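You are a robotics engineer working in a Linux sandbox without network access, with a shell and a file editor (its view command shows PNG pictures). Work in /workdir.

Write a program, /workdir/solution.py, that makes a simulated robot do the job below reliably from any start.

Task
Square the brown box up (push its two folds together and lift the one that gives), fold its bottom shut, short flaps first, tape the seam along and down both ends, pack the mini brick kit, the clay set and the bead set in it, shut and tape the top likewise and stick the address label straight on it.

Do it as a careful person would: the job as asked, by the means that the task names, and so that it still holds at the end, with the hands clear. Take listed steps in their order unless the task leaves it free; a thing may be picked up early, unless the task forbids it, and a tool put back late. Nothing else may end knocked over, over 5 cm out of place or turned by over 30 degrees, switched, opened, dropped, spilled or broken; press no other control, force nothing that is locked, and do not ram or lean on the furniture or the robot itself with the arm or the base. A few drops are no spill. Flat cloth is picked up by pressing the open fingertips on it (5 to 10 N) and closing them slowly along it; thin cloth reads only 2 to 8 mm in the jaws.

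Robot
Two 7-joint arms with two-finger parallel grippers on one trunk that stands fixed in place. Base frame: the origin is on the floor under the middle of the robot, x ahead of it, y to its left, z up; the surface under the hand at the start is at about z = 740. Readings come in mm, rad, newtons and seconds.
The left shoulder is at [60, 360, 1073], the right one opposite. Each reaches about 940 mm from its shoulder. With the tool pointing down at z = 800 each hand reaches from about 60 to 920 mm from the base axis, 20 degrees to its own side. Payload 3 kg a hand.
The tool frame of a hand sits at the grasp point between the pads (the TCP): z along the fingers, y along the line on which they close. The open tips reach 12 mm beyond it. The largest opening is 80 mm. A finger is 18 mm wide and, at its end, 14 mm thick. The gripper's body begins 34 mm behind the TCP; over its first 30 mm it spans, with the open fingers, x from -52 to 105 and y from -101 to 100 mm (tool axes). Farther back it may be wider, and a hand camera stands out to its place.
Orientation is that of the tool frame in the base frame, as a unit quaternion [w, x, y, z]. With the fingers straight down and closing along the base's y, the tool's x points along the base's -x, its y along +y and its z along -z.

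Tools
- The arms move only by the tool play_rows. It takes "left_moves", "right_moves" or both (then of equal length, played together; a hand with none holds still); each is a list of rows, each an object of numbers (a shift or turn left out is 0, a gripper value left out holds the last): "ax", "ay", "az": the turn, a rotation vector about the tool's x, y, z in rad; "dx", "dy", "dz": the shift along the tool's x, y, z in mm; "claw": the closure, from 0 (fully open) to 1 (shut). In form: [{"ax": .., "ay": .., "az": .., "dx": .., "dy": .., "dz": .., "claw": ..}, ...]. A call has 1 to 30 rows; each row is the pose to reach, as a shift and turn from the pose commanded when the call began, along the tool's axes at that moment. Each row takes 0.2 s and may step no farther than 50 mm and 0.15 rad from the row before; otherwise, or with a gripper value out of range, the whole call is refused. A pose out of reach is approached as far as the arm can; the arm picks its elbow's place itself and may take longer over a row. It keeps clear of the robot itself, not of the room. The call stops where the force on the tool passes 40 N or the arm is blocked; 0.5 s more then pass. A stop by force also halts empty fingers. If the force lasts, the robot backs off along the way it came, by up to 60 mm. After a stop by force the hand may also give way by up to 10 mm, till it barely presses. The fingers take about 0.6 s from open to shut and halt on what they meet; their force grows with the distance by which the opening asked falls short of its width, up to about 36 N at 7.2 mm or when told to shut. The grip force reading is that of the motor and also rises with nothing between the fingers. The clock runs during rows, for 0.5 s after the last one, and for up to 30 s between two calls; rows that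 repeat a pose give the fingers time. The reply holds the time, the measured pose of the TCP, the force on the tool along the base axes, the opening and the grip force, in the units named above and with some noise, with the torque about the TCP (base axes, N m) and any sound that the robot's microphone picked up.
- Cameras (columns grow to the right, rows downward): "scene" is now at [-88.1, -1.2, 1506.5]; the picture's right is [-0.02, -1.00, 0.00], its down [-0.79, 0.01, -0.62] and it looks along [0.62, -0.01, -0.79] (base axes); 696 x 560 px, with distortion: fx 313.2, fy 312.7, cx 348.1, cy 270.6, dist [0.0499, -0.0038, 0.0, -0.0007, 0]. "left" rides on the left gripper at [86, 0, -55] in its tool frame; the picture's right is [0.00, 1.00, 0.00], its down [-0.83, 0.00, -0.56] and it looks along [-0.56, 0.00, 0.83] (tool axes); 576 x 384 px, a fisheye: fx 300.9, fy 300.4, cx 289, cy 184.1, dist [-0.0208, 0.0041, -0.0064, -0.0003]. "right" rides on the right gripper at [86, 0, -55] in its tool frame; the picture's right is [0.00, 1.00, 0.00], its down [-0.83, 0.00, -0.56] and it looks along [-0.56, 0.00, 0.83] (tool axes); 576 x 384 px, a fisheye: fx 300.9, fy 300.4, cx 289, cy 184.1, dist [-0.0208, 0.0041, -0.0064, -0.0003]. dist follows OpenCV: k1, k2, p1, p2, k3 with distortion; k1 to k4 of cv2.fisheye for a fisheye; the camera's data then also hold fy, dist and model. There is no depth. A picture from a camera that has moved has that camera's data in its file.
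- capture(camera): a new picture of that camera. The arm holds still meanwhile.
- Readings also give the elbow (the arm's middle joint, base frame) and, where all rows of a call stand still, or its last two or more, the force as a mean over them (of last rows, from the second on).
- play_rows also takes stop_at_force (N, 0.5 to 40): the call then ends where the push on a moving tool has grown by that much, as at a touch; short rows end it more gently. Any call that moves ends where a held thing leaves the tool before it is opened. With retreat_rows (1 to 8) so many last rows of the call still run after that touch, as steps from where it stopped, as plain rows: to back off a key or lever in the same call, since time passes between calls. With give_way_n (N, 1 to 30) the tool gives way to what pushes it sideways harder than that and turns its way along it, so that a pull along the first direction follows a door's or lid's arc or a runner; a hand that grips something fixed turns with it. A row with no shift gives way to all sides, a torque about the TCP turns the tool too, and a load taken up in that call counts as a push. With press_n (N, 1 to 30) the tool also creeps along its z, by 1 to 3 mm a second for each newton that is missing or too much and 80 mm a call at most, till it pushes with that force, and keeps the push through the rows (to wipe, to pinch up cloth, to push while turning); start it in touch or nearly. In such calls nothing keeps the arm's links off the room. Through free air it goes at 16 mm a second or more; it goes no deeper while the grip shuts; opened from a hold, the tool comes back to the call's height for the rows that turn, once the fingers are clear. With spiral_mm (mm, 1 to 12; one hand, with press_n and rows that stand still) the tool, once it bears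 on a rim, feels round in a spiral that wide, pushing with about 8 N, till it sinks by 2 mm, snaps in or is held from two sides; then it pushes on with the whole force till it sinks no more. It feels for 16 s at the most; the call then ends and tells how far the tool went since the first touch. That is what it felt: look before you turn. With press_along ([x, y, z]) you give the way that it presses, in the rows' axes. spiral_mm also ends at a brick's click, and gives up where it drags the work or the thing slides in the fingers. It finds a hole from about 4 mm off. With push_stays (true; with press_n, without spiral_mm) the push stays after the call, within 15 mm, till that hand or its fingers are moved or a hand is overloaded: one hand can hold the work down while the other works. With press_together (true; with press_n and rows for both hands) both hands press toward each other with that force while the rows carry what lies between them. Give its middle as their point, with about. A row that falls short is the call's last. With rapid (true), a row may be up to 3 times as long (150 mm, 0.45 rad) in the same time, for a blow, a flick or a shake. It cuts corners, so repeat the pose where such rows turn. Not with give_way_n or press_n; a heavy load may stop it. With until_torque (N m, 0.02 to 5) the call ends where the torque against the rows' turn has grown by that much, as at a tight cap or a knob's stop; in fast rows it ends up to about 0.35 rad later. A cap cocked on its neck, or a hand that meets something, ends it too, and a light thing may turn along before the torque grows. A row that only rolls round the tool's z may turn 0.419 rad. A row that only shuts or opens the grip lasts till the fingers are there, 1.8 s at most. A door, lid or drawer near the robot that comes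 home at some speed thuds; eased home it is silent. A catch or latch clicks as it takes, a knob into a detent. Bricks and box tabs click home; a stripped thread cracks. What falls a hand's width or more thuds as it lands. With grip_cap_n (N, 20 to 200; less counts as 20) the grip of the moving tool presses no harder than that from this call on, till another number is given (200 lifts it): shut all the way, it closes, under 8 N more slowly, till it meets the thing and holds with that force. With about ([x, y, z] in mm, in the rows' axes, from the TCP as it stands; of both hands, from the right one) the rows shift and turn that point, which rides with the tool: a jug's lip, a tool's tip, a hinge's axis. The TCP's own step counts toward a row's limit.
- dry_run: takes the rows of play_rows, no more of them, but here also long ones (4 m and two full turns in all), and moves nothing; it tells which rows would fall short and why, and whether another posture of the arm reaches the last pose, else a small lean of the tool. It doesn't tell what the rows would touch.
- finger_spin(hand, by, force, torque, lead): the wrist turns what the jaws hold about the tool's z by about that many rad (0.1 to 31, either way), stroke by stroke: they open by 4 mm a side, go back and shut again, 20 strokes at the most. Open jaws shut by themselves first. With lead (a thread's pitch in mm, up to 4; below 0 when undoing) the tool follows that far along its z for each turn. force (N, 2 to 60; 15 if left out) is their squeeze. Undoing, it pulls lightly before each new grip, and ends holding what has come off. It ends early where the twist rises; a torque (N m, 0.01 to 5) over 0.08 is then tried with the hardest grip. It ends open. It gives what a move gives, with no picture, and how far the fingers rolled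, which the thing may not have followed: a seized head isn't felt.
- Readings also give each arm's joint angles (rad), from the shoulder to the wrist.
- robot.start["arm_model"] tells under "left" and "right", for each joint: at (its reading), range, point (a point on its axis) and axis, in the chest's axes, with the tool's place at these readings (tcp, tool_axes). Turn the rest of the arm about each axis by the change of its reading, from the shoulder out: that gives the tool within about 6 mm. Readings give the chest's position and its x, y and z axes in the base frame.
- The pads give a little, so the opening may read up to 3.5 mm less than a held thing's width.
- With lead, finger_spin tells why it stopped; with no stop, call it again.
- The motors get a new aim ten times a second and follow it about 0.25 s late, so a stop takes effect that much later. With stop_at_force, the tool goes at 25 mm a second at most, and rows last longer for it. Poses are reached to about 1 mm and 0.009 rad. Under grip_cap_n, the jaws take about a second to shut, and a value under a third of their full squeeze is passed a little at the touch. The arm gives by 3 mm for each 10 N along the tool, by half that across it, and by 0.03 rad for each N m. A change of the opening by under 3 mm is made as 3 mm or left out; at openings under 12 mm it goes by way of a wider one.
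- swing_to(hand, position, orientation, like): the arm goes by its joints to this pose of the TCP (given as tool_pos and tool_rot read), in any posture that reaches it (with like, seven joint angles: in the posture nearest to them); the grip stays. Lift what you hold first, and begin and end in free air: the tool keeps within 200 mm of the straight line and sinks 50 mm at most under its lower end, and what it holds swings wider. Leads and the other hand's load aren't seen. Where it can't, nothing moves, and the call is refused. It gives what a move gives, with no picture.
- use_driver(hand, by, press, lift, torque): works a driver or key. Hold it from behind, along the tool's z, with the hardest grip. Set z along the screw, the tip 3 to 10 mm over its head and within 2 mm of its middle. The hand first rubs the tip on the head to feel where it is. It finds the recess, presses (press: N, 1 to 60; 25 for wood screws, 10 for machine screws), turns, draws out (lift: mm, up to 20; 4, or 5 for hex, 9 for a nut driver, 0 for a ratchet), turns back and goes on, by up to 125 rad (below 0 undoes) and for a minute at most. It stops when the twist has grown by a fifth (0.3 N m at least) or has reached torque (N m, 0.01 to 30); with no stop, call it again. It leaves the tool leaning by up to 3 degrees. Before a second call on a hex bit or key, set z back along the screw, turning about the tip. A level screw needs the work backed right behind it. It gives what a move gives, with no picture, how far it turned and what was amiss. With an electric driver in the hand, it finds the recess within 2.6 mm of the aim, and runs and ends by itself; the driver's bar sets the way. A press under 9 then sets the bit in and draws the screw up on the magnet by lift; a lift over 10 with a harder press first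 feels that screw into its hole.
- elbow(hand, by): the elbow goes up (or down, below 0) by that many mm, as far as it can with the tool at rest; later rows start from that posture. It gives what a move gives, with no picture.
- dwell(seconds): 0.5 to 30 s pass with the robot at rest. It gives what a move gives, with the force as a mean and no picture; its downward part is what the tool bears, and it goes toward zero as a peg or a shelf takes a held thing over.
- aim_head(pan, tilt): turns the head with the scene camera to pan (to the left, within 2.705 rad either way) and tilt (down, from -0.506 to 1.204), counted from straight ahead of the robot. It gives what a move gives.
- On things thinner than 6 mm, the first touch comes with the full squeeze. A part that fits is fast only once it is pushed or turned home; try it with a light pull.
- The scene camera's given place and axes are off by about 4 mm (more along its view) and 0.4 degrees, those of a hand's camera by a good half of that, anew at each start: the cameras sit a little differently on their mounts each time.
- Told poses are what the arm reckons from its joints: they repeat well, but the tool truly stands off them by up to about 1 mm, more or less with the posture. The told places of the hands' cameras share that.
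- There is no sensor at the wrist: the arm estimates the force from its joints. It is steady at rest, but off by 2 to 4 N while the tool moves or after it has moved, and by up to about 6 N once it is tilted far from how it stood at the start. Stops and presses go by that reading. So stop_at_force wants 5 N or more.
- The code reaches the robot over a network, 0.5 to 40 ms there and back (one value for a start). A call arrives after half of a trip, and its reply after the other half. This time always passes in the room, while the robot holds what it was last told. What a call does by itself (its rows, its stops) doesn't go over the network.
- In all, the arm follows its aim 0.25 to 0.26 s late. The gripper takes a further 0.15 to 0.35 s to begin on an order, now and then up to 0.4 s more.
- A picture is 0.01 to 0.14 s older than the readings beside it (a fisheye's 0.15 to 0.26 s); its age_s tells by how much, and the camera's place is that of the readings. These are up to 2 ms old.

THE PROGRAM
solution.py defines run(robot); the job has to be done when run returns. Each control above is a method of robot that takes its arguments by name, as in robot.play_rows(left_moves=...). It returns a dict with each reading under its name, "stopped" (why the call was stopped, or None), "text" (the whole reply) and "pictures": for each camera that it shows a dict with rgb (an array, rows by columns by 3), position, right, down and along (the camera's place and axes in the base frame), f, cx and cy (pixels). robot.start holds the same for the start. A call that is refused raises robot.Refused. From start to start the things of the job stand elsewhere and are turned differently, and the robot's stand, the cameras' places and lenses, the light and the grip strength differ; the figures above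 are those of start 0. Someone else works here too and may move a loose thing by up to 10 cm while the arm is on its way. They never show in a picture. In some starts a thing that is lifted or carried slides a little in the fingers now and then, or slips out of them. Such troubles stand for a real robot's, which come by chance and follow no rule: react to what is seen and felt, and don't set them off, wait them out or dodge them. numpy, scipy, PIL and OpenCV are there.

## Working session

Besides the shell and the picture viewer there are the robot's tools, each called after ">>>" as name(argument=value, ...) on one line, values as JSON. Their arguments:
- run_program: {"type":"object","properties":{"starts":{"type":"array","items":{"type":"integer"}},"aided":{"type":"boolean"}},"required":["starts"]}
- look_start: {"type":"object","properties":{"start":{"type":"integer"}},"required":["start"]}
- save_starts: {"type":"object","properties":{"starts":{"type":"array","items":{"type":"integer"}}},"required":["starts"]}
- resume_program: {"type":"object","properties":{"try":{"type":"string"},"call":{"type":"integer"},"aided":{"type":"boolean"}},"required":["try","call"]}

Start 0 reads:
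clock: 0.0
left_tool_pos: [595.0, 112.4, 990.4]
left_tool_rot: [0.001, -0.001, 1.0, -0.001]
left_ft_force: [0.0, 0.0, 0.0]
left_wrist_torque: [0.0, 0.0, 0.0]
left_grip_width: 79.9
left_finger_force: 0.1
left_joint angles: [0.339, 0.209, 0.099, 2.016, -0.024, 0.916, 0.452]
left_elbow: [195.0, 303.9, 1365.1]
right_tool_pos: [466.7, -229.8, 1053.6]
right_tool_rot: [0.0, 0.0, 1.0, 0.0]
right_ft_force: [0.0, 0.0, 0.0]
right_wrist_torque: [0.0, 0.0, 0.0]
right_grip_width: 79.9
right_finger_force: 0.1
right_joint angles: [0.182, -0.346, 0.122, 2.484, 0.049, 1.002, 0.269]
right_elbow: [28.9, -356.0, 1398.1]
chest position: [0.1, 0.1, 1072.9]
chest axes: [[1.0, 0.0004, 0.0], [-0.0004, 1.0, 0.0], [0.0, 0.0, 1.0]]
head pan, tilt: [-0.016, 0.908]
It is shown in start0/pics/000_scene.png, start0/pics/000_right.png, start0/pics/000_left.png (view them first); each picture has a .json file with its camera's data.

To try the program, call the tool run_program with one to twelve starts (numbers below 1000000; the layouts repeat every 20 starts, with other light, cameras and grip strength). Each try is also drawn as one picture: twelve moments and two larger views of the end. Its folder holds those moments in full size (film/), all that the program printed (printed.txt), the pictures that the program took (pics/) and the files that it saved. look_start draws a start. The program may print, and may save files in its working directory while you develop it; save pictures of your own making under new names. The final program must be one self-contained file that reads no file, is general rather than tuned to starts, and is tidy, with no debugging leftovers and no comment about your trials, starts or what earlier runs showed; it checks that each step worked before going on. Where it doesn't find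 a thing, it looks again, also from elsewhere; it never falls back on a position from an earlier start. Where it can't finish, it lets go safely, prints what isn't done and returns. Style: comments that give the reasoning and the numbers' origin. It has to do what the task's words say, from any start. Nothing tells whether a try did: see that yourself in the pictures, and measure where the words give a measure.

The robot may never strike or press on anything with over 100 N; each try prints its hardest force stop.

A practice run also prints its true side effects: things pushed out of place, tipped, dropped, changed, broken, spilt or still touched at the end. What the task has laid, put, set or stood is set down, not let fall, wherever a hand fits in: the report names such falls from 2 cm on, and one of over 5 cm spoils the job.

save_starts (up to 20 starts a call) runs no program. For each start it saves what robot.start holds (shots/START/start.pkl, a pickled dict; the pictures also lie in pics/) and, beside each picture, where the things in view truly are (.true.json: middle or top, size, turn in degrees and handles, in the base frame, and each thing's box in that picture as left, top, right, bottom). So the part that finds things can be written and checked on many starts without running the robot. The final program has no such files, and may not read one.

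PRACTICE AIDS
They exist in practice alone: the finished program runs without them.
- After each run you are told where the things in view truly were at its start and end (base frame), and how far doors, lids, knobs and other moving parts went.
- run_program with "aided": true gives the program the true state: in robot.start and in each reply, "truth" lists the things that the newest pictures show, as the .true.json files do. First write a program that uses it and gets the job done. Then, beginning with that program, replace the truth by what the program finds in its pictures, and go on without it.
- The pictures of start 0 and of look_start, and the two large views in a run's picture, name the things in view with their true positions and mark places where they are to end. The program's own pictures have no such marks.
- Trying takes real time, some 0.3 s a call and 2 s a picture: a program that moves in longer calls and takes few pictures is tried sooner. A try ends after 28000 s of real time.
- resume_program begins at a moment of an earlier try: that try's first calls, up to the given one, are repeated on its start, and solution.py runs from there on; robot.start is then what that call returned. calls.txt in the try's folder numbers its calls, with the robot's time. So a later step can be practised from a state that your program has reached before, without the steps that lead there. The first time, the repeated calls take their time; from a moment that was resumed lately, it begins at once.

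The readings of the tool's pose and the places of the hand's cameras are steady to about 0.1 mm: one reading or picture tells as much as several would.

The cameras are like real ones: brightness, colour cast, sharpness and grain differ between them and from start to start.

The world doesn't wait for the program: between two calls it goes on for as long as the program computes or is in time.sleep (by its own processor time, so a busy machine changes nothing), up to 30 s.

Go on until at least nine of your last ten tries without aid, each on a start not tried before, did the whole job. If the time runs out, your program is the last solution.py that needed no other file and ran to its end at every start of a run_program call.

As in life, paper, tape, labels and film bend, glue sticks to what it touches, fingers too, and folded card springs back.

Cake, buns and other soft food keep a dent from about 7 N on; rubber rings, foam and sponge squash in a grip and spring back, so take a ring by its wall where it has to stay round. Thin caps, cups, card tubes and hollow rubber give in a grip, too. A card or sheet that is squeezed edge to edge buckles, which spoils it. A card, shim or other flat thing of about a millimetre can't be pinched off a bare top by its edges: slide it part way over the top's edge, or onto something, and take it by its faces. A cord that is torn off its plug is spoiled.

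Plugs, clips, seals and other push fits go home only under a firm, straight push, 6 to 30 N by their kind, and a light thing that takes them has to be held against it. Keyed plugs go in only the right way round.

```bash
cd /workdir; ls -laR . | head -50; cat start0/pics/*.json; nproc; free -g; python3 -V; pip list 2>/dev/null
```

```text
.:
total 16
drwxr-xr-x  4 agent agent 4096 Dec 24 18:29 .
drwxr-xr-x 22 root  root  4096 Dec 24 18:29 ..
drwxr-xr-x  2 agent agent 4096 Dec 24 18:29 pics
drwxr-xr-x  3 agent agent 4096 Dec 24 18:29 start0

./pics:
total 8
drwxr-xr-x 2 agent agent 4096 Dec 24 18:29 .
drwxr-xr-x 4 agent agent 4096 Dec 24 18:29 ..

./start0:
total 12
drwxr-xr-x 3 agent agent 4096 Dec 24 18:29 .
drwxr-xr-x 4 agent agent 4096 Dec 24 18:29 ..
drwxr-xr-x 2 agent agent 4096 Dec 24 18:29 pics

./start0/pics:
total 1044
drwxr-xr-x 2 agent agent   4096 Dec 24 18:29 .
drwxr-xr-x 3 agent agent   4096 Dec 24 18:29 ..
-rw-r--r-- 1 agent agent    271 Jan  1  1970 000_left.json
-rw-r--r-- 1 agent agent 280939 Jan  1  1970 000_left.png
-rw-r--r-- 1 agent agent    271 Jan  1  1970 000_right.json
-rw-r--r-- 1 agent agent 289094 Jan  1  1970 000_right.png
-rw-r--r-- 1 agent agent    271 Jan  1  1970 000_scene.json
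-rw-r--r-- 1 agent agent 474927 Jan  1  1970 000_scene.png
{"position": [508.7, 111.9, 1045.9], "right": [-0.0027, 1.0, -0.001], "down": [0.8256, 0.0027, 0.5642], "along": [0.5642, 0.0007, -0.8256], "f": 300.9, "cx": 289.0, "cy": 184.1, "fy": 300.4, "dist": [-0.0208, 0.0041, -0.0064, -0.0003], "model": "fisheye", "age_s": 0.185}{"position": [380.8, -230.0, 1108.9], "right": [-0.0017, 1.0, 0.0008], "down": [0.8269, 0.001, 0.5624], "along": [0.5624, 0.0015, -0.8269], "f": 300.9, "cx": 289.0, "cy": 184.1, "fy": 300.4, "dist": [-0.0208, 0.0041, -0.0064, -0.0003], "model": "fisheye", "age_s": 0.223}{"position": [-88.1, -1.2, 1506.5], "right": [-0.0152, -0.9999, 0.0], "down": [-0.7875, 0.012, -0.6161], "along": [0.6161, -0.0094, -0.7876], "f": 313.2, "cx": 348.1, "cy": 270.6, "fy": 312.7, "dist": [0.0499, -0.0038, 0.0, -0.0007, 0], "model": "radial", "age_s": 0.048}2
               total        used        free      shared  buff/cache   available
Mem:               3           0           3           0           0           3
Swap:              0           0           0
Python 3.13.15
```

View /workdir/start0/pics/000_scene.png

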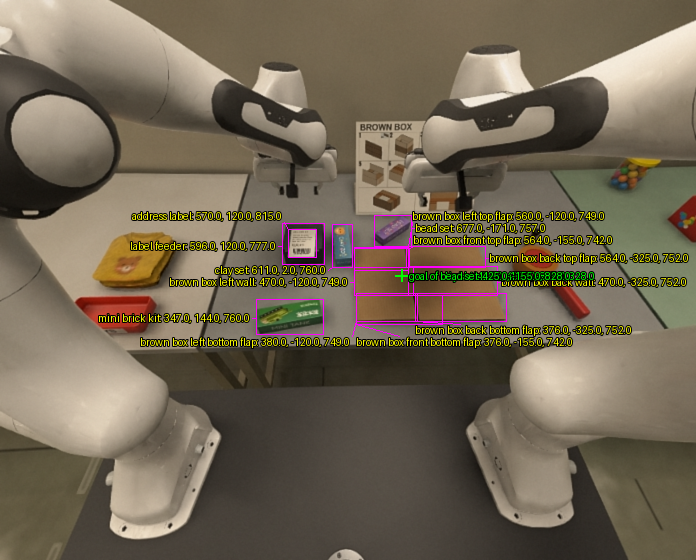

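View /workdir/start0/pics/000_right.png

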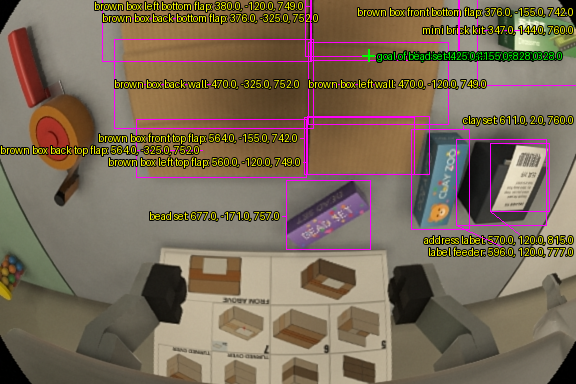

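View /workdir/start0/pics/000_left.png

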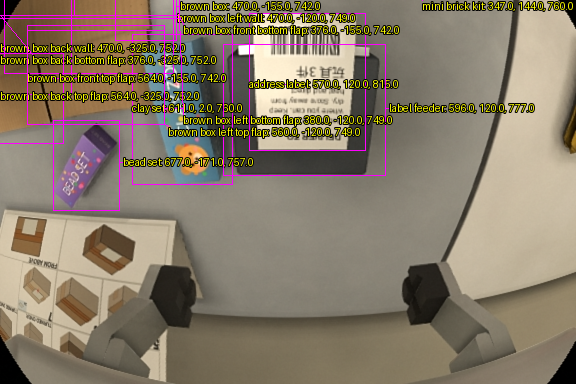

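>>> save_starts(starts=[0,1,2,3,4,5,6,7,8,9,10,11,12,13,14,15,16,17,18,19])

```text
shots/0: start.pkl, pics/000_scene.true.json, pics/000_right.true.json, pics/000_left.true.json
shots/1: start.pkl, pics/000_scene.true.json, pics/000_right.true.json, pics/000_left.true.json
shots/2: start.pkl, pics/000_scene.true.json, pics/000_right.true.json, pics/000_left.true.json
shots/3: start.pkl, pics/000_scene.true.json, pics/000_right.true.json, pics/000_left.true.json
shots/4: start.pkl, pics/000_scene.true.json, pics/000_right.true.json, pics/000_left.true.json
shots/5: start.pkl, pics/000_scene.true.json, pics/000_right.true.json, pics/000_left.true.json
shots/6: start.pkl, pics/000_scene.true.json, pics/000_right.true.json, pics/000_left.true.json
shots/7: start.pkl, pics/000_scene.true.json, pics/000_right.true.json, pics/000_left.true.json
shots/8: start.pkl, pics/000_scene.true.json, pics/000_right.true.json, pics/000_left.true.json
shots/9: start.pkl, pics/000_scene.true.json, pics/000_right.true.json, pics/000_left.true.json
shots/10: start.pkl, pics/000_scene.true.json, pics/000_right.true.json, pics/000_left.true.json
shots/11: start.pkl, pics/000_scene.true.json, pics/000_right.true.json, pics/000_left.true.json
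shots/12: start.pkl, pics/000_scene.true.json, pics/000_right.true.json, pics/000_left.true.json
shots/13: start.pkl, pics/000_scene.true.json, pics/000_right.true.json, pics/000_left.true.json
shots/14: start.pkl, pics/000_scene.true.json, pics/000_right.true.json, pics/000_left.true.json
shots/15: start.pkl, pics/000_scene.true.json, pics/000_right.true.json, pics/000_left.true.json
shots/16: start.pkl, pics/000_scene.true.json, pics/000_right.true.json, pics/000_left.true.json
shots/17: start.pkl, pics/000_scene.true.json, pics/000_right.true.json, pics/000_left.true.json
shots/18: start.pkl, pics/000_scene.true.json, pics/000_right.true.json, pics/000_left.true.json
shots/19: start.pkl, pics/000_scene.true.json, pics/000_right.true.json, pics/000_left.true.json
```

>>> look_start(start=1)

```text
clock: 0.0
left_tool_pos: [507.2, 228.7, 989.8]
left_tool_rot: [0.0, 0.0, 1.0, 0.0]
left_ft_force: [0.0, 0.0, 0.0]
left_wrist_torque: [0.0, 0.0, 0.0]
left_grip_width: 79.9
left_finger_force: 0.2
left_joint angles: [0.192, -0.133, 0.093, 2.449, 0.016, 0.826, 0.274]
left_elbow: [97.1, 344.9, 1396.8]
right_tool_pos: [498.9, -288.4, 1073.9]
right_tool_rot: [-0.001, 0.001, 1.0, 0.0]
right_ft_force: [0.0, 0.0, 0.0]
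right_wrist_torque: [0.0, 0.0, 0.0]
right_grip_width: 79.9
right_finger_force: 0.0
right_joint angles: [0.075, -0.311, 0.082, 2.398, 0.028, 1.056, 0.14]
right_elbow: [41.2, -355.0, 1399.0]
chest position: [0.0, 0.0, 1073.1]
chest axes: [[1.0, 0.0004, 0.0], [-0.0004, 1.0, 0.0], [0.0, 0.0, 1.0]]
head pan, tilt: [0.079, 0.913]
pictures: runs/002_start1/pics/000_scene.png, runs/002_start1/pics/000_right.png, runs/002_start1/pics/000_left.png
```

```bash
cd /workdir; ls shots/0 shots/0/pics; cat shots/0/pics/000_scene.true.json; echo; python3 -c "
import pickle
d=pickle.load(open('shots/0/start.pkl','rb'))
for k,v in d.items():
    if k=='pictures':
        for c,p in v.items(): print(c,{a:(b if a!='rgb' else b.shape) for a,b in p.items()})
    else: print(k,':',v)
"; python3 -c "import numpy,scipy,cv2,PIL;print(numpy.__version__,scipy.__version__,cv2.__version__,PIL.__version__)"; python3 -c "import matplotlib"; python3 -c "import mujoco"; which gcc g++
```

```text
shots/0:
pics
start.pkl

shots/0/pics:
000_left.json
000_left.png
000_left.true.json
000_right.json
000_right.png
000_right.true.json
000_scene.json
000_scene.png
000_scene.true.json
{"time_s": 0.0, "things": [{"name": "brown box", "centre": [470.0, -155.0, 742.0], "size": [240.0, 101.0, 4.0], "yaw": -90.0, "tilt": 0, "foot_top_z": [740.0, 743.0]}, {"name": "mini brick kit", "centre": [347.0, 144.0, 760.0], "size": [170.0, 56.0, 40.0], "yaw": 100.0, "tilt": 0, "foot_top_z": [740.0, 780.0], "box": [256, 299, 323, 334]}, {"name": "brown box inside", "top": [425.0, -155.0, 828.0], "size": [228.0, 158.0], "yaw": -90.0}, {"name": "clay set", "centre": [611.0, 2.0, 760.0], "size": [150.0, 52.0, 40.0], "yaw": -175.0, "tilt": 0, "foot_top_z": [740.0, 780.0], "box": [332, 224, 352, 267]}, {"name": "bead set", "centre": [677.0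, -171.0, 757.0], "size": [130.0, 40.0, 34.0], "yaw": 130.0, "tilt": 0, "foot_top_z": [740.0, 774.0], "box": [374, 215, 411, 246]}, {"name": "address label", "centre": [570.0, 120.0, 815.0], "size": [76.0, 114.0, 0.0], "yaw": -90.0, "tilt": 0, "foot_top_z": [814.0, 816.0], "box": [288, 229, 316, 257]}, {"name": "label feeder", "centre": [596.0, 120.0, 777.0], "size": [120.0, 118.0, 75.0], "yaw": -90.0, "tilt": 0, "foot_top_z": [740.0, 815.0], "box": [282, 223, 324, 264]}, {"name": "brown box back wall", "centre": [470.0, -325.0, 752.0], "moves": "turns", "axis": [-1.0, 0.0, 0.0], "pivot": [470.0, -445.0, 750.0], "now": 178.0, "shut_open": [90.0, 0.0], "box": [408, 266, 497, 295]}, {"name": "brown box left wall", "centre": [470.0, -120.0, 749.0], "moves": "turns", "axis": [-1.0, 0.0, 0.0], "pivot": [470.0, -205.0, 750.0], "now": 2.0, "shut_open": [90.0, 0.0], "box": [354, 267, 413, 295]}, {"name": "brown box back bottom flap", "centre": [376.0, -325.0, 752.0], "handles": [[342.0, -364.0, 752.0]], "moves": "turns", "axis": [0.0, -1.0, 0.0], "pivot": [419.0, -325.0, 752.0], "now": 0.0, "shut_open": [90.0, 0.0], "box": [415, 293, 506, 321]}, {"name": "brown box back top flap", "centre": [564.0, -325.0, 752.0], "handles": [[599.0, -325.0, 752.0]], "moves": "turns", "axis": [0.0, 1.0, 0.0], "pivot": [521.0, -325.0, 752.0], "now": 0.0, "shut_open": [90.0, 0.0], "box": [406, 246, 485, 267]}, {"name": "brown box front bottom flap", "centre": [376.0, -155.0, 742.0], "handles": [[341.0, -116.0, 742.0]], "moves": "turns", "axis": [0.0, 1.0, 0.0], "pivot": [419.0, -155.0, 742.0], "now": 0.0, "shut_open": [90.0, 0.0], "box": [356, 295, 442, 324]}, {"name": "brown box front top flap", "centre": [564.0, -155.0, 742.0], "handles": [[599.0, -155.0, 742.0]], "moves": "turns", "axis": [0.0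, -1.0, 0.0], "pivot": [521.0, -155.0, 742.0], "now": 0.0, "shut_open": [90.0, 0.0], "box": [354, 248, 409, 267]}, {"name": "brown box left bottom flap", "centre": [380.0, -120.0, 749.0], "handles": [[345.0, -147.0, 750.0]], "moves": "turns", "axis": [0.0, -1.0, 0.03], "pivot": [423.0, -120.0, 749.0], "now": 0.0, "shut_open": [90.0, 0.0], "box": [356, 293, 417, 321]}, {"name": "brown box left top flap", "centre": [560.0, -120.0, 749.0], "handles": [[595.0, -120.0, 749.0]], "moves": "turns", "axis": [0.0, 1.0, -0.03], "pivot": [517.0, -120.0, 749.0], "now": 0.0, "shut_open": [90.0, 0.0], "box": [354, 247, 408, 270]}]}
stopped : None
text : clock: 0.0
left_tool_pos: [595.0, 112.4, 990.4]
left_tool_rot: [0.001, -0.001, 1.0, -0.001]
left_ft_force: [0.0, 0.0, 0.0]
left_wrist_torque: [0.0, 0.0, 0.0]
left_grip_width: 79.9
left_finger_force: 0.1
left_joint angles: [0.339, 0.209, 0.099, 2.016, -0.024, 0.916, 0.452]
left_elbow: [195.0, 303.9, 1365.1]
right_tool_pos: [466.7, -229.8, 1053.6]
right_tool_rot: [0.0, 0.0, 1.0, 0.0]
right_ft_force: [0.0, 0.0, 0.0]
right_wrist_torque: [0.0, 0.0, 0.0]
right_grip_width: 79.9
right_finger_force: 0.1
right_joint angles: [0.182, -0.346, 0.122, 2.484, 0.049, 1.002, 0.269]
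right_elbow: [28.9, -356.0, 1398.1]
chest position: [0.1, 0.1, 1072.9]
chest axes: [[1.0, 0.0004, 0.0], [-0.0004, 1.0, 0.0], [0.0, 0.0, 1.0]]
head pan, tilt: [-0.016, 0.908]
clock : 0.0
left_tool_pos : [595.0, 112.4, 990.4]
left_tool_rot : [0.001, -0.001, 1.0, -0.001]
left_ft_force : [0.0, 0.0, 0.0]
left_wrist_torque : [0.0, 0.0, 0.0]
left_grip_width : 79.9
left_finger_force : 0.1
left_joint angles : [0.339, 0.209, 0.099, 2.016, -0.024, 0.916, 0.452]
left_elbow : [195.0, 303.9, 1365.1]
right_tool_pos : [466.7, -229.8, 1053.6]
right_tool_rot : [0.0, 0.0, 1.0, 0.0]
right_ft_force : [0.0, 0.0, 0.0]
right_wrist_torque : [0.0, 0.0, 0.0]
right_grip_width : 79.9
right_finger_force : 0.1
right_joint angles : [0.182, -0.346, 0.122, 2.484, 0.049, 1.002, 0.269]
right_elbow : [28.9, -356.0, 1398.1]
chest position : [0.1, 0.1, 1072.9]
chest axes : [[1.0, 0.0004, 0.0], [-0.0004, 1.0, 0.0], [0.0, 0.0, 1.0]]
head pan, tilt : [-0.016, 0.908]
scene {'position': array([-8.8100e+01, -1.2000e+00,  1.5065e+03]), 'right': array([-0.0152, -0.9999,  0.    ]), 'down': array([-0.7875,  0.012 , -0.6161]), 'along': array([ 0.6161, -0.0094, -0.7876]), 'f': 313.2, 'cx': 348.1, 'cy': 270.6, 'fy': 312.7, 'dist': array([ 0.0499, -0.0038,  0.    , -0.0007,  0.    ]), 'model': 'radial', 'age_s': 0.048, 'rgb': (560, 696, 3)}
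right {'position': array([ 380.8, -230. , 1108.9]), 'right': array([-1.7e-03,  1.0e+00,  8.0e-04]), 'down': array([0.8269, 0.001 , 0.5624]), 'along': array([ 0.5624,  0.0015, -0.8269]), 'f': 300.9, 'cx': 289.0, 'cy': 184.1, 'fy': 300.4, 'dist': array([-0.0208,  0.0041, -0.0064, -0.0003]), 'model': 'fisheye', 'age_s': 0.223, 'rgb': (384, 576, 3)}
left {'position': array([ 508.7,  111.9, 1045.9]), 'right': array([-0.0027,  1.    , -0.001 ]), 'down': array([0.8256, 0.0027, 0.5642]), 'along': array([ 5.642e-01,  7.000e-04, -8.256e-01]), 'f': 300.9, 'cx': 289.0, 'cy': 184.1, 'fy': 300.4, 'dist': array([-0.0208,  0.0041, -0.0064, -0.0003]), 'model': 'fisheye', 'age_s': 0.185, 'rgb': (384, 576, 3)}
arm_model : {'left': {'at': [0.33877, 0.20944, 0.09879, 2.01533, -0.02461, 0.91595, 0.45169], 'range': [[-2.86234, 2.86234], [-1.72788, 1.72788], [-2.86234, 2.86234], [0.10472, 3.03687], [-2.86234, 2.86234], [-0.57596, 3.12414], [-3.64774, 2.07694]], 'point': [[60.0, 360.0, 0.0], [60.0, 360.0, 0.0], [121.9, 338.2, 309.1], [195.0, 303.8, 292.0], [515.5, 150.9, 124.3], [515.5, 150.9, 124.3], [594.9, 112.4, 17.5]], 'axis': [[0.0, 0.0, -1.0], [0.3324, 0.9431, 0.0], [-0.196, 0.0691, -0.9782], [0.4217, 0.9065, -0.0205], [-0.7149, 0.3463, 0.6074], [0.4353, 0.9003, -0.0009], [-0.0014, 0.0017, 1.0]], 'slides': [False, False, False, False, False, False, False], 'tcp': [595.0, 112.3, -82.5], 'tool_axes': [[-1.0, -0.0014, -0.0014], [-0.0014, 1.0, -0.0017], [0.0014, -0.0017, -1.0]]}, 'right': {'at': [0.18186, -0.34627, 0.122, 2.48413, 0.04939, 1.00234, 0.26965], 'range': [[-2.86234, 2.86234], [-1.72788, 1.72788], [-2.86234, 2.86234], [0.10472, 3.03687], [-2.86234, 2.86234], [-0.57596, 3.12414], [-3.64774, 2.07694]], 'point': [[60.0, -360.0, 0.0], [60.0, -360.0, 0.0], [-45.5, -379.4, 297.2], [28.4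, -355.6, 325.0], [381.9, -253.5, 187.6], [381.9, -253.5, 187.6], [466.7, -230.0, 80.6]], 'axis': [[0.0, 0.0, 1.0], [-0.1808, 0.9835, 0.0], [-0.3339, -0.0614, 0.9406], [-0.292, 0.9555, -0.0413], [0.812, 0.2248, -0.5387], [-0.2667, 0.9638, 0.0003], [-0.0005, 0.0002, -1.0]], 'slides': [False, False, False, False, False, False, False], 'tcp': [466.6, -230.0, -19.4], 'tool_axes': [[-1.0, -0.0003, 0.0005], [-0.0003, 1.0, 0.0002], [-0.0005, 0.0002, -1.0]]}}
2.3.5 1.16.1 4.12.0 12.3.0Traceback (most recent call last):
  File "<string>", line 1, in <module>
    import matplotlib
ModuleNotFoundError: No module named 'matplotlib'
which: no gcc in (/usr/local/sbin:/usr/local/bin:/usr/sbin:/usr/bin:/sbin:/bin)
which: no g++ in (/usr/local/sbin:/usr/local/bin:/usr/sbin:/usr/bin:/sbin:/bin)
```

View /workdir/shots/0/pics/000_scene.png

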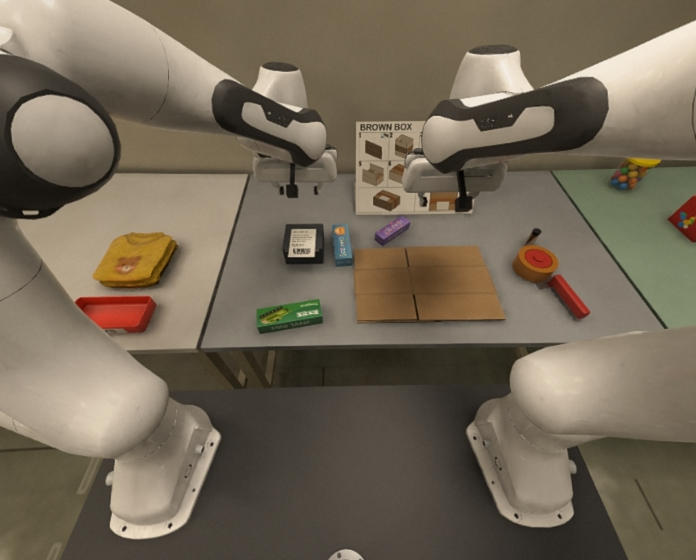

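View /workdir/runs/002_start1/pics/000_scene.png

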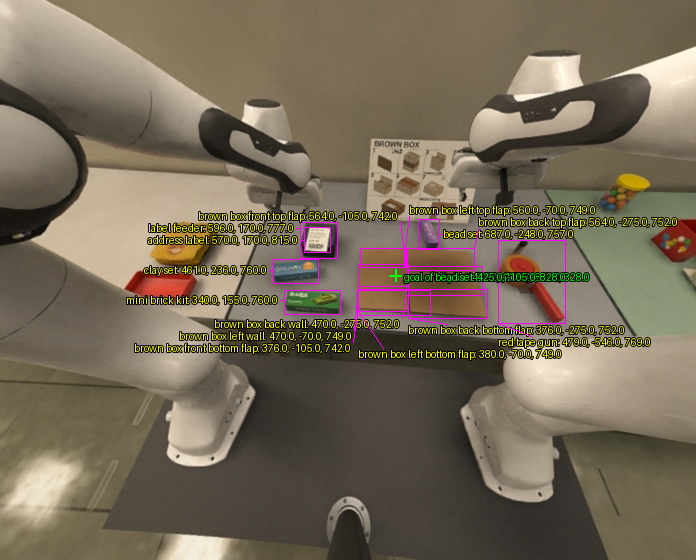

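```bash
cd /workdir; python3 -c "
import json,glob
for s in range(20):
    T={}
    for c in ['scene','left','right']:
        for t in json.load(open(f'shots/{s}/pics/000_{c}.true.json'))['things']:
            T.setdefault(t['name'],t)
    print('---',s)
    for n,t in T.items():
        if 'moves' in t:
            if 'wall' in n: print('   ',n,t['centre'],t['pivot'],t['now'],t['axis'])
        else: print('   ',n,t.get('centre',t.get('top')),t['size'],t['yaw'],t.get('tilt'),t.get('handles',''))
"
python3 -c "
import cv2,numpy as np
ims=[cv2.resize(cv2.imread(f'shots/{s}/pics/000_scene.png')[100:380,180:660],None,fx=1,fy=1) for s in range(20)]
cv2.imwrite('m.png',np.vstack([np.hstack(ims[i*4:i*4+4]) for i in range(5)]))
"
```

```text
--- 0
    brown box [470.0, -155.0, 742.0] [240.0, 101.0, 4.0] -90.0 0 
    mini brick kit [347.0, 144.0, 760.0] [170.0, 56.0, 40.0] 100.0 0 
    brown box inside [425.0, -155.0, 828.0] [228.0, 158.0] -90.0 None 
    clay set [611.0, 2.0, 760.0] [150.0, 52.0, 40.0] -175.0 0 
    bead set [677.0, -171.0, 757.0] [130.0, 40.0, 34.0] 130.0 0 
    address label [570.0, 120.0, 815.0] [76.0, 114.0, 0.0] -90.0 0 
    label feeder [596.0, 120.0, 777.0] [120.0, 118.0, 75.0] -90.0 0 
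    brown box back wall [470.0, -325.0, 752.0] [470.0, -445.0, 750.0] 178.0 [-1.0, 0.0, 0.0]
    brown box left wall [470.0, -120.0, 749.0] [470.0, -205.0, 750.0] 2.0 [-1.0, 0.0, 0.0]
--- 1
    brown box [470.0, -105.0, 742.0] [240.0, 101.0, 4.0] -90.0 0 
    mini brick kit [340.0, 155.0, 760.0] [170.0, 56.0, 40.0] -90.0 0 
    brown box inside [425.0, -105.0, 828.0] [228.0, 158.0] -90.0 None 
    clay set [461.0, 236.0, 760.0] [150.0, 52.0, 40.0] 102.0 0 
    bead set [687.0, -248.0, 757.0] [130.0, 40.0, 34.0] -170.0 0 
    address label [570.0, 170.0, 815.0] [76.0, 114.0, 0.0] -90.0 0 
    label feeder [596.0, 170.0, 777.0] [120.0, 118.0, 75.0] -90.0 0 
    brown box back wall [470.0, -275.0, 752.0] [470.0, -395.0, 750.0] 178.0 [-1.0, 0.0, 0.0]
    brown box left wall [470.0, -70.0, 749.0] [470.0, -155.0, 750.0] 2.0 [-1.0, 0.0, 0.0]
    red tape gun [479.0, -546.0, 769.0] [307.0, 125.0, 58.0] 10.0 0 [[390.0, -579.0, 769.0]]
--- 2
    brown box [465.0, -77.0, 742.0] [240.0, 101.0, 4.0] -67.0 0 
    mini brick kit [387.0, 266.0, 760.0] [170.0, 56.0, 40.0] -78.0 0 
    brown box inside [424.0, -94.0, 828.0] [228.0, 158.0] -67.0 None 
    clay set [476.0, 159.0, 760.0] [150.0, 52.0, 40.0] 91.0 0 
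    bead set [718.0, -201.0, 757.0] [130.0, 40.0, 34.0] 91.0 0 
    address label [573.0, 281.0, 815.0] [76.0, 114.0, 0.0] -93.0 0 
    label feeder [598.0, 280.0, 777.0] [120.0, 118.0, 75.0] -93.0 0 
    brown box back wall [531.0, -234.0, 752.0] [577.0, -345.0, 750.0] 178.0 [-0.92, -0.39, 0.0]
    box leaflet [905.0, -122.0, 873.0] [420.0, 193.0, 265.0] -78.0 0 
    brown box left wall [451.0, -45.0, 749.0] [484.0, -123.0, 750.0] 2.0 [-0.92, -0.39, 0.0]
    red tape gun [535.0, -435.0, 769.0] [307.0, 125.0, 58.0] 13.0 0 [[448.0, -472.0, 769.0]]
--- 3
    brown box [483.0, -57.0, 742.0] [240.0, 101.0, 4.0] -88.0 0 
    mini brick kit [353.0, 167.0, 760.0] [170.0, 56.0, 40.0] 92.0 0 
    brown box inside [439.0, -59.0, 828.0] [228.0, 158.0] -88.0 None 
    clay set [493.0, 230.0, 760.0] [150.0, 52.0, 40.0] -121.0 0 
    bead set [692.0, -80.0, 757.0] [130.0, 40.0, 34.0] 34.0 0 
    address label [640.0, 151.0, 815.0] [76.0, 114.0, 0.0] -90.0 0 
    label feeder [666.0, 151.0, 777.0] [120.0, 118.0, 75.0] -90.0 0 
    brown box back wall [490.0, -227.0, 752.0] [496.0, -347.0, 750.0] 178.0 [-1.0, -0.04, 0.0]
    brown box left wall [482.0, -22.0, 749.0] [485.0, -107.0, 750.0] 2.0 [-1.0, -0.04, 0.0]
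    red tape gun [554.0, -445.0, 769.0] [307.0, 125.0, 58.0] -8.0 0 [[459.0, -449.0, 769.0]]
--- 4
    brown box [492.0, -159.0, 742.0] [240.0, 101.0, 4.0] -87.0 0 
    mini brick kit [485.0, 158.0, 760.0] [170.0, 56.0, 40.0] -93.0 0 
    brown box inside [447.0, -162.0, 828.0] [228.0, 158.0] -87.0 None 
    clay set [589.0, 257.0, 760.0] [150.0, 52.0, 40.0] 79.0 0 
    bead set [775.0, -167.0, 757.0] [130.0, 40.0, 34.0] -148.0 0 
    address label [647.0, 69.0, 815.0] [76.0, 114.0, 0.0] -76.0 0 
    brown box back wall [500.0, -329.0, 752.0] [506.0, -449.0, 750.0] 178.0 [-1.0, -0.05, 0.0]
    brown box left wall [490.0, -124.0, 749.0] [494.0, -209.0, 750.0] 2.0 [-1.0, -0.05, 0.0]
    label feeder [672.0, 76.0, 777.0] [120.0, 118.0, 75.0] -76.0 0 
    red tape gun [679.0, -551.0, 769.0] [307.0, 125.0, 58.0] 14.0 0 [[592.0, -590.0, 769.0]]
--- 5
    brown box [586.0, -205.0, 742.0] [240.0, 101.0, 4.0] -80.0 0 
    mini brick kit [379.0, 90.0, 760.0] [170.0, 56.0, 40.0] -93.0 0 
    brown box inside [542.0, -212.0, 828.0] [228.0, 158.0] -80.0 None 
    clay set [461.0, 76.0, 760.0] [150.0, 52.0, 40.0] 92.0 0 
    bead set [769.0, 16.0, 757.0] [130.0, 40.0, 34.0] 0.0 0 
    address label [601.0, 133.0, 815.0] [76.0, 114.0, 0.0] -104.0 0 
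    label feeder [627.0, 127.0, 777.0] [120.0, 118.0, 75.0] -104.0 0 
    brown box left wall [581.0, -170.0, 749.0] [595.0, -254.0, 750.0] 2.0 [-0.99, -0.17, 0.0]
    brown box back wall [615.0, -372.0, 752.0] [634.0, -491.0, 750.0] 178.0 [-0.99, -0.17, 0.0]
--- 6
    brown box [420.0, -155.0, 742.0] [240.0, 101.0, 4.0] -90.0 0 
    mini brick kit [335.0, 29.0, 760.0] [170.0, 56.0, 40.0] -177.0 0 
    brown box inside [375.0, -155.0, 828.0] [228.0, 158.0] -90.0 None 
    clay set [396.0, 188.0, 760.0] [150.0, 52.0, 40.0] 70.0 0 
    bead set [653.0, -159.0, 757.0] [130.0, 40.0, 34.0] -51.0 0 
    address label [520.0, 120.0, 815.0] [76.0, 114.0, 0.0] -90.0 0 
    brown box back wall [420.0, -325.0, 752.0] [420.0, -445.0, 750.0] 178.0 [-1.0, 0.0, 0.0]
    brown box left wall [420.0, -120.0, 749.0] [420.0, -205.0, 750.0] 2.0 [-1.0, 0.0, 0.0]
    label feeder [546.0, 120.0, 777.0] [120.0, 118.0, 75.0] -90.0 0 
    box leaflet [819.0, -260.0, 873.0] [420.0, 193.0, 265.0] -90.0 0 
--- 7
    brown box [470.0, -155.0, 742.0] [240.0, 101.0, 4.0] -90.0 0 
    mini brick kit [314.0, 197.0, 760.0] [170.0, 56.0, 40.0] 87.0 0 
    brown box inside [425.0, -155.0, 828.0] [228.0, 158.0] -90.0 None 
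    clay set [426.0, 196.0, 760.0] [150.0, 52.0, 40.0] -67.0 0 
    bead set [692.0, -53.0, 757.0] [130.0, 40.0, 34.0] 8.0 0 
    address label [570.0, 120.0, 815.0] [76.0, 114.0, 0.0] -90.0 0 
    label feeder [596.0, 120.0, 777.0] [120.0, 118.0, 75.0] -90.0 0 
    brown box back wall [470.0, -325.0, 752.0] [470.0, -445.0, 750.0] 178.0 [-1.0, 0.0, 0.0]
    brown box left wall [470.0, -120.0, 749.0] [470.0, -205.0, 750.0] 2.0 [-1.0, 0.0, 0.0]
    box leaflet [869.0, -260.0, 873.0] [420.0, 193.0, 265.0] -90.0 0 
--- 8
    brown box [471.0, -131.0, 742.0] [240.0, 101.0, 4.0] -70.0 0 
    mini brick kit [467.0, 75.0, 760.0] [170.0, 56.0, 40.0] -12.0 0 
    brown box inside [429.0, -146.0, 828.0] [228.0, 158.0] -70.0 None 
    clay set [505.0, 243.0, 760.0] [150.0, 52.0, 40.0] -63.0 0 
    bead set [757.0, -34.0, 757.0] [130.0, 40.0, 34.0] -101.0 0 
    address label [634.0, 149.0, 815.0] [76.0, 114.0, 0.0] -87.0 0 
    label feeder [660.0, 150.0, 777.0] [120.0, 118.0, 75.0] -87.0 0 
    brown box back wall [530.0, -290.0, 752.0] [572.0, -402.0, 750.0] 178.0 [-0.94, -0.35, 0.0]
    red tape gun [634.0, -491.0, 769.0] [307.0, 125.0, 58.0] 34.0 0 [[566.0, -558.0, 769.0]]
    brown box left wall [458.0, -98.0, 749.0] [488.0, -177.0, 750.0] 2.0 [-0.94, -0.35, 0.0]
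--- 9
    brown box [487.0, -73.0, 742.0] [240.0, 101.0, 4.0] -112.0 0 
    mini brick kit [357.0, 214.0, 760.0] [170.0, 56.0, 40.0] -91.0 0 
    brown box inside [446.0, -57.0, 828.0] [228.0, 158.0] -112.0 None 
    clay set [486.0, 190.0, 760.0] [150.0, 52.0, 40.0] -88.0 0 
    bead set [703.0, -89.0, 757.0] [130.0, 40.0, 34.0] 91.0 0 
    address label [609.0, 186.0, 815.0] [76.0, 114.0, 0.0] -86.0 0 
    box leaflet [880.0, -139.0, 873.0] [420.0, 193.0, 265.0] -96.0 0 
    brown box left wall [500.0, -40.0, 749.0] [469.0, -119.0, 750.0] 2.0 [-0.93, 0.37, 0.0]
    brown box back wall [425.0, -231.0, 752.0] [380.0, -342.0, 750.0] 178.0 [-0.93, 0.37, 0.0]
    label feeder [635.0, 188.0, 777.0] [120.0, 118.0, 75.0] -86.0 0 
--- 10
    brown box [500.0, -139.0, 742.0] [240.0, 101.0, 4.0] -76.0 0 
    mini brick kit [385.0, 194.0, 760.0] [170.0, 56.0, 40.0] -88.0 0 
    brown box inside [457.0, -150.0, 828.0] [228.0, 158.0] -76.0 None 
    clay set [489.0, 157.0, 760.0] [150.0, 52.0, 40.0] -70.0 0 
    bead set [743.0, 2.0, 757.0] [130.0, 40.0, 34.0] -94.0 0 
    address label [628.0, 214.0, 815.0] [76.0, 114.0, 0.0] -103.0 0 
    label feeder [654.0, 208.0, 777.0] [120.0, 118.0, 75.0] -103.0 0 
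    brown box left wall [492.0, -105.0, 749.0] [513.0, -188.0, 750.0] 2.0 [-0.97, -0.25, 0.0]
    brown box back wall [542.0, -304.0, 752.0] [572.0, -420.0, 750.0] 178.0 [-0.97, -0.25, 0.0]
    box leaflet [904.0, -143.0, 873.0] [420.0, 193.0, 265.0] -88.0 0 
--- 11
    brown box [397.0, -54.0, 742.0] [240.0, 101.0, 4.0] -83.0 0 
    mini brick kit [450.0, 203.0, 760.0] [170.0, 56.0, 40.0] -158.0 0 
    brown box inside [352.0, -59.0, 828.0] [228.0, 158.0] -83.0 None 
    clay set [685.0, -33.0, 760.0] [150.0, 52.0, 40.0] -91.0 0 
    bead set [675.0, -275.0, 757.0] [130.0, 40.0, 34.0] -97.0 0 
    address label [659.0, 142.0, 815.0] [76.0, 114.0, 0.0] -103.0 0 
    brown box back wall [417.0, -222.0, 752.0] [431.0, -341.0, 750.0] 178.0 [-0.99, -0.12, 0.0]
    label feeder [685.0, 136.0, 777.0] [120.0, 118.0, 75.0] -103.0 0 
    brown box left wall [393.0, -19.0, 749.0] [403.0, -103.0, 750.0] 2.0 [-0.99, -0.12, 0.0]
    box leaflet [895.0, -258.0, 873.0] [420.0, 193.0, 265.0] -91.0 0 
--- 12
    brown box [455.0, -199.0, 742.0] [240.0, 101.0, 4.0] -100.0 0 
    mini brick kit [350.0, 79.0, 760.0] [170.0, 56.0, 40.0] 106.0 0 
    brown box inside [411.0, -191.0, 828.0] [228.0, 158.0] -100.0 None 
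    clay set [458.0, 157.0, 760.0] [150.0, 52.0, 40.0] 82.0 0 
    bead set [663.0, -345.0, 757.0] [130.0, 40.0, 34.0] 149.0 0 
    address label [640.0, 80.0, 815.0] [76.0, 114.0, 0.0] -66.0 0 
    brown box back wall [424.0, -366.0, 752.0] [403.0, -484.0, 750.0] 178.0 [-0.98, 0.18, 0.0]
    label feeder [664.0, 91.0, 777.0] [120.0, 118.0, 75.0] -66.0 0 
    brown box left wall [461.0, -164.0, 749.0] [446.0, -248.0, 750.0] 2.0 [-0.98, 0.18, 0.0]
    box leaflet [881.0, -324.0, 873.0] [420.0, 193.0, 265.0] -88.0 0 
    red tape gun [503.0, -622.0, 769.0] [307.0, 125.0, 58.0] 32.0 0 [[434.0, -687.0, 769.0]]
--- 13
    brown box [470.0, -55.0, 742.0] [240.0, 101.0, 4.0] -90.0 0 
    mini brick kit [432.0, 252.0, 760.0] [170.0, 56.0, 40.0] 28.0 0 
    brown box inside [425.0, -55.0, 828.0] [228.0, 158.0] -90.0 None 
    clay set [683.0, -29.0, 760.0] [150.0, 52.0, 40.0] 62.0 0 
    bead set [690.0, -221.0, 757.0] [130.0, 40.0, 34.0] 65.0 0 
    address label [570.0, 220.0, 815.0] [76.0, 114.0, 0.0] -90.0 0 
    label feeder [596.0, 220.0, 777.0] [120.0, 118.0, 75.0] -90.0 0 
    brown box back wall [470.0, -225.0, 752.0] [470.0, -345.0, 750.0] 178.0 [-1.0, 0.0, 0.0]
    box leaflet [869.0, -160.0, 873.0] [420.0, 193.0, 265.0] -90.0 0 
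    brown box left wall [470.0, -20.0, 749.0] [470.0, -105.0, 750.0] 2.0 [-1.0, 0.0, 0.0]
--- 14
    brown box [549.0, -15.0, 742.0] [240.0, 101.0, 4.0] -64.0 0 
    mini brick kit [418.0, 356.0, 760.0] [170.0, 56.0, 40.0] -161.0 0 
    brown box inside [509.0, -35.0, 828.0] [228.0, 158.0] -64.0 None 
    clay set [454.0, 195.0, 760.0] [150.0, 52.0, 40.0] -158.0 0 
    bead set [729.0, 137.0, 757.0] [130.0, 40.0, 34.0] -4.0 0 
    address label [692.0, 251.0, 815.0] [76.0, 114.0, 0.0] -87.0 0 
    brown box back wall [624.0, -168.0, 752.0] [677.0, -275.0, 750.0] 178.0 [-0.9, -0.44, 0.0]
    label feeder [717.0, 252.0, 777.0] [120.0, 118.0, 75.0] -87.0 0 
    brown box left wall [534.0, 16.0, 749.0] [571.0, -60.0, 750.0] 2.0 [-0.9, -0.44, 0.0]
    red tape gun [594.0, -440.0, 769.0] [307.0, 125.0, 58.0] 19.0 0 [[511.0, -488.0, 769.0]]
--- 15
    brown box [420.0, -55.0, 742.0] [240.0, 101.0, 4.0] -90.0 0 
    mini brick kit [308.0, 217.0, 760.0] [170.0, 56.0, 40.0] 74.0 0 
    brown box inside [375.0, -55.0, 828.0] [228.0, 158.0] -90.0 None 
    clay set [408.0, 239.0, 760.0] [150.0, 52.0, 40.0] 96.0 0 
    bead set [647.0, -61.0, 757.0] [130.0, 40.0, 34.0] 80.0 0 
    address label [520.0, 220.0, 815.0] [76.0, 114.0, 0.0] -90.0 0 
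    label feeder [546.0, 220.0, 777.0] [120.0, 118.0, 75.0] -90.0 0 
    box leaflet [819.0, -160.0, 873.0] [420.0, 193.0, 265.0] -90.0 0 
    brown box back wall [420.0, -225.0, 752.0] [420.0, -345.0, 750.0] 178.0 [-1.0, 0.0, 0.0]
    brown box left wall [420.0, -20.0, 749.0] [420.0, -105.0, 750.0] 2.0 [-1.0, 0.0, 0.0]
--- 16
    brown box [452.0, -43.0, 742.0] [240.0, 101.0, 4.0] -96.0 0 
    mini brick kit [445.0, 237.0, 760.0] [170.0, 56.0, 40.0] 88.0 0 
    brown box inside [407.0, -38.0, 828.0] [228.0, 158.0] -96.0 None 
    clay set [548.0, 193.0, 760.0] [150.0, 52.0, 40.0] 78.0 0 
    bead set [655.0, -250.0, 757.0] [130.0, 40.0, 34.0] 125.0 0 
    address label [670.0, 152.0, 815.0] [76.0, 114.0, 0.0] -70.0 0 
    brown box back wall [434.0, -211.0, 752.0] [422.0, -331.0, 750.0] 178.0 [-0.99, 0.1, 0.0]
    brown box left wall [456.0, -8.0, 749.0] [447.0, -92.0, 750.0] 2.0 [-0.99, 0.1, 0.0]
    label feeder [694.0, 161.0, 777.0] [120.0, 118.0, 75.0] -70.0 0 
    box leaflet [901.0, -115.0, 873.0] [420.0, 193.0, 265.0] -94.0 0 
--- 17
    brown box [513.0, -89.0, 742.0] [240.0, 101.0, 4.0] -104.0 0 
    mini brick kit [374.0, 169.0, 760.0] [170.0, 56.0, 40.0] -88.0 0 
    brown box inside [469.0, -79.0, 828.0] [228.0, 158.0] -104.0 None 
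    clay set [485.0, 138.0, 760.0] [150.0, 52.0, 40.0] 101.0 0 
    bead set [701.0, -311.0, 757.0] [130.0, 40.0, 34.0] -66.0 0 
    address label [639.0, 183.0, 815.0] [76.0, 114.0, 0.0] -117.0 0 
    label feeder [662.0, 171.0, 777.0] [120.0, 118.0, 75.0] -117.0 0 
    brown box back wall [473.0, -254.0, 752.0] [444.0, -371.0, 750.0] 178.0 [-0.97, 0.24, 0.0]
    brown box left wall [521.0, -55.0, 749.0] [501.0, -138.0, 750.0] 2.0 [-0.97, 0.24, 0.0]
    red tape gun [605.0, -533.0, 769.0] [307.0, 125.0, 58.0] 6.0 0 [[514.0, -560.0, 769.0]]
--- 18
    brown box [394.0, -231.0, 742.0] [240.0, 101.0, 4.0] -86.0 0 
    mini brick kit [315.0, 156.0, 760.0] [170.0, 56.0, 40.0] -86.0 0 
    brown box inside [349.0, -234.0, 828.0] [228.0, 158.0] -86.0 None 
    clay set [414.0, 227.0, 760.0] [150.0, 52.0, 40.0] 109.0 0 
    bead set [642.0, -91.0, 757.0] [130.0, 40.0, 34.0] 178.0 0 
    address label [437.0, 11.0, 815.0] [76.0, 114.0, 0.0] -104.0 0 
    brown box left wall [391.0, -196.0, 749.0] [397.0, -281.0, 750.0] 2.0 [-1.0, -0.07, 0.0]
    brown box back wall [405.0, -400.0, 752.0] [413.0, -520.0, 750.0] 178.0 [-1.0, -0.07, 0.0]
    label feeder [463.0, 5.0, 777.0] [120.0, 118.0, 75.0] -104.0 0 
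    box leaflet [841.0, -155.0, 873.0] [420.0, 193.0, 265.0] -96.0 0 
--- 19
    brown box [529.0, -124.0, 742.0] [240.0, 101.0, 4.0] -110.0 0 
    mini brick kit [379.0, 134.0, 760.0] [170.0, 56.0, 40.0] -94.0 0 
    brown box inside [487.0, -108.0, 828.0] [228.0, 158.0] -110.0 None 
    clay set [510.0, 141.0, 760.0] [150.0, 52.0, 40.0] -116.0 0 
    bead set [772.0, -132.0, 757.0] [130.0, 40.0, 34.0] 101.0 0 
    address label [702.0, 155.0, 815.0] [76.0, 114.0, 0.0] -91.0 0 
    brown box back wall [469.0, -283.0, 752.0] [427.0, -396.0, 750.0] 178.0 [-0.94, 0.35, 0.0]
    brown box left wall [541.0, -91.0, 749.0] [511.0, -171.0, 750.0] 2.0 [-0.94, 0.35, 0.0]
    red tape gun [582.0, -545.0, 769.0] [307.0, 125.0, 58.0] 13.0 0 [[494.0, -583.0, 769.0]]
    label feeder [728.0, 155.0, 777.0] [120.0, 118.0, 75.0] -91.0 0 
```

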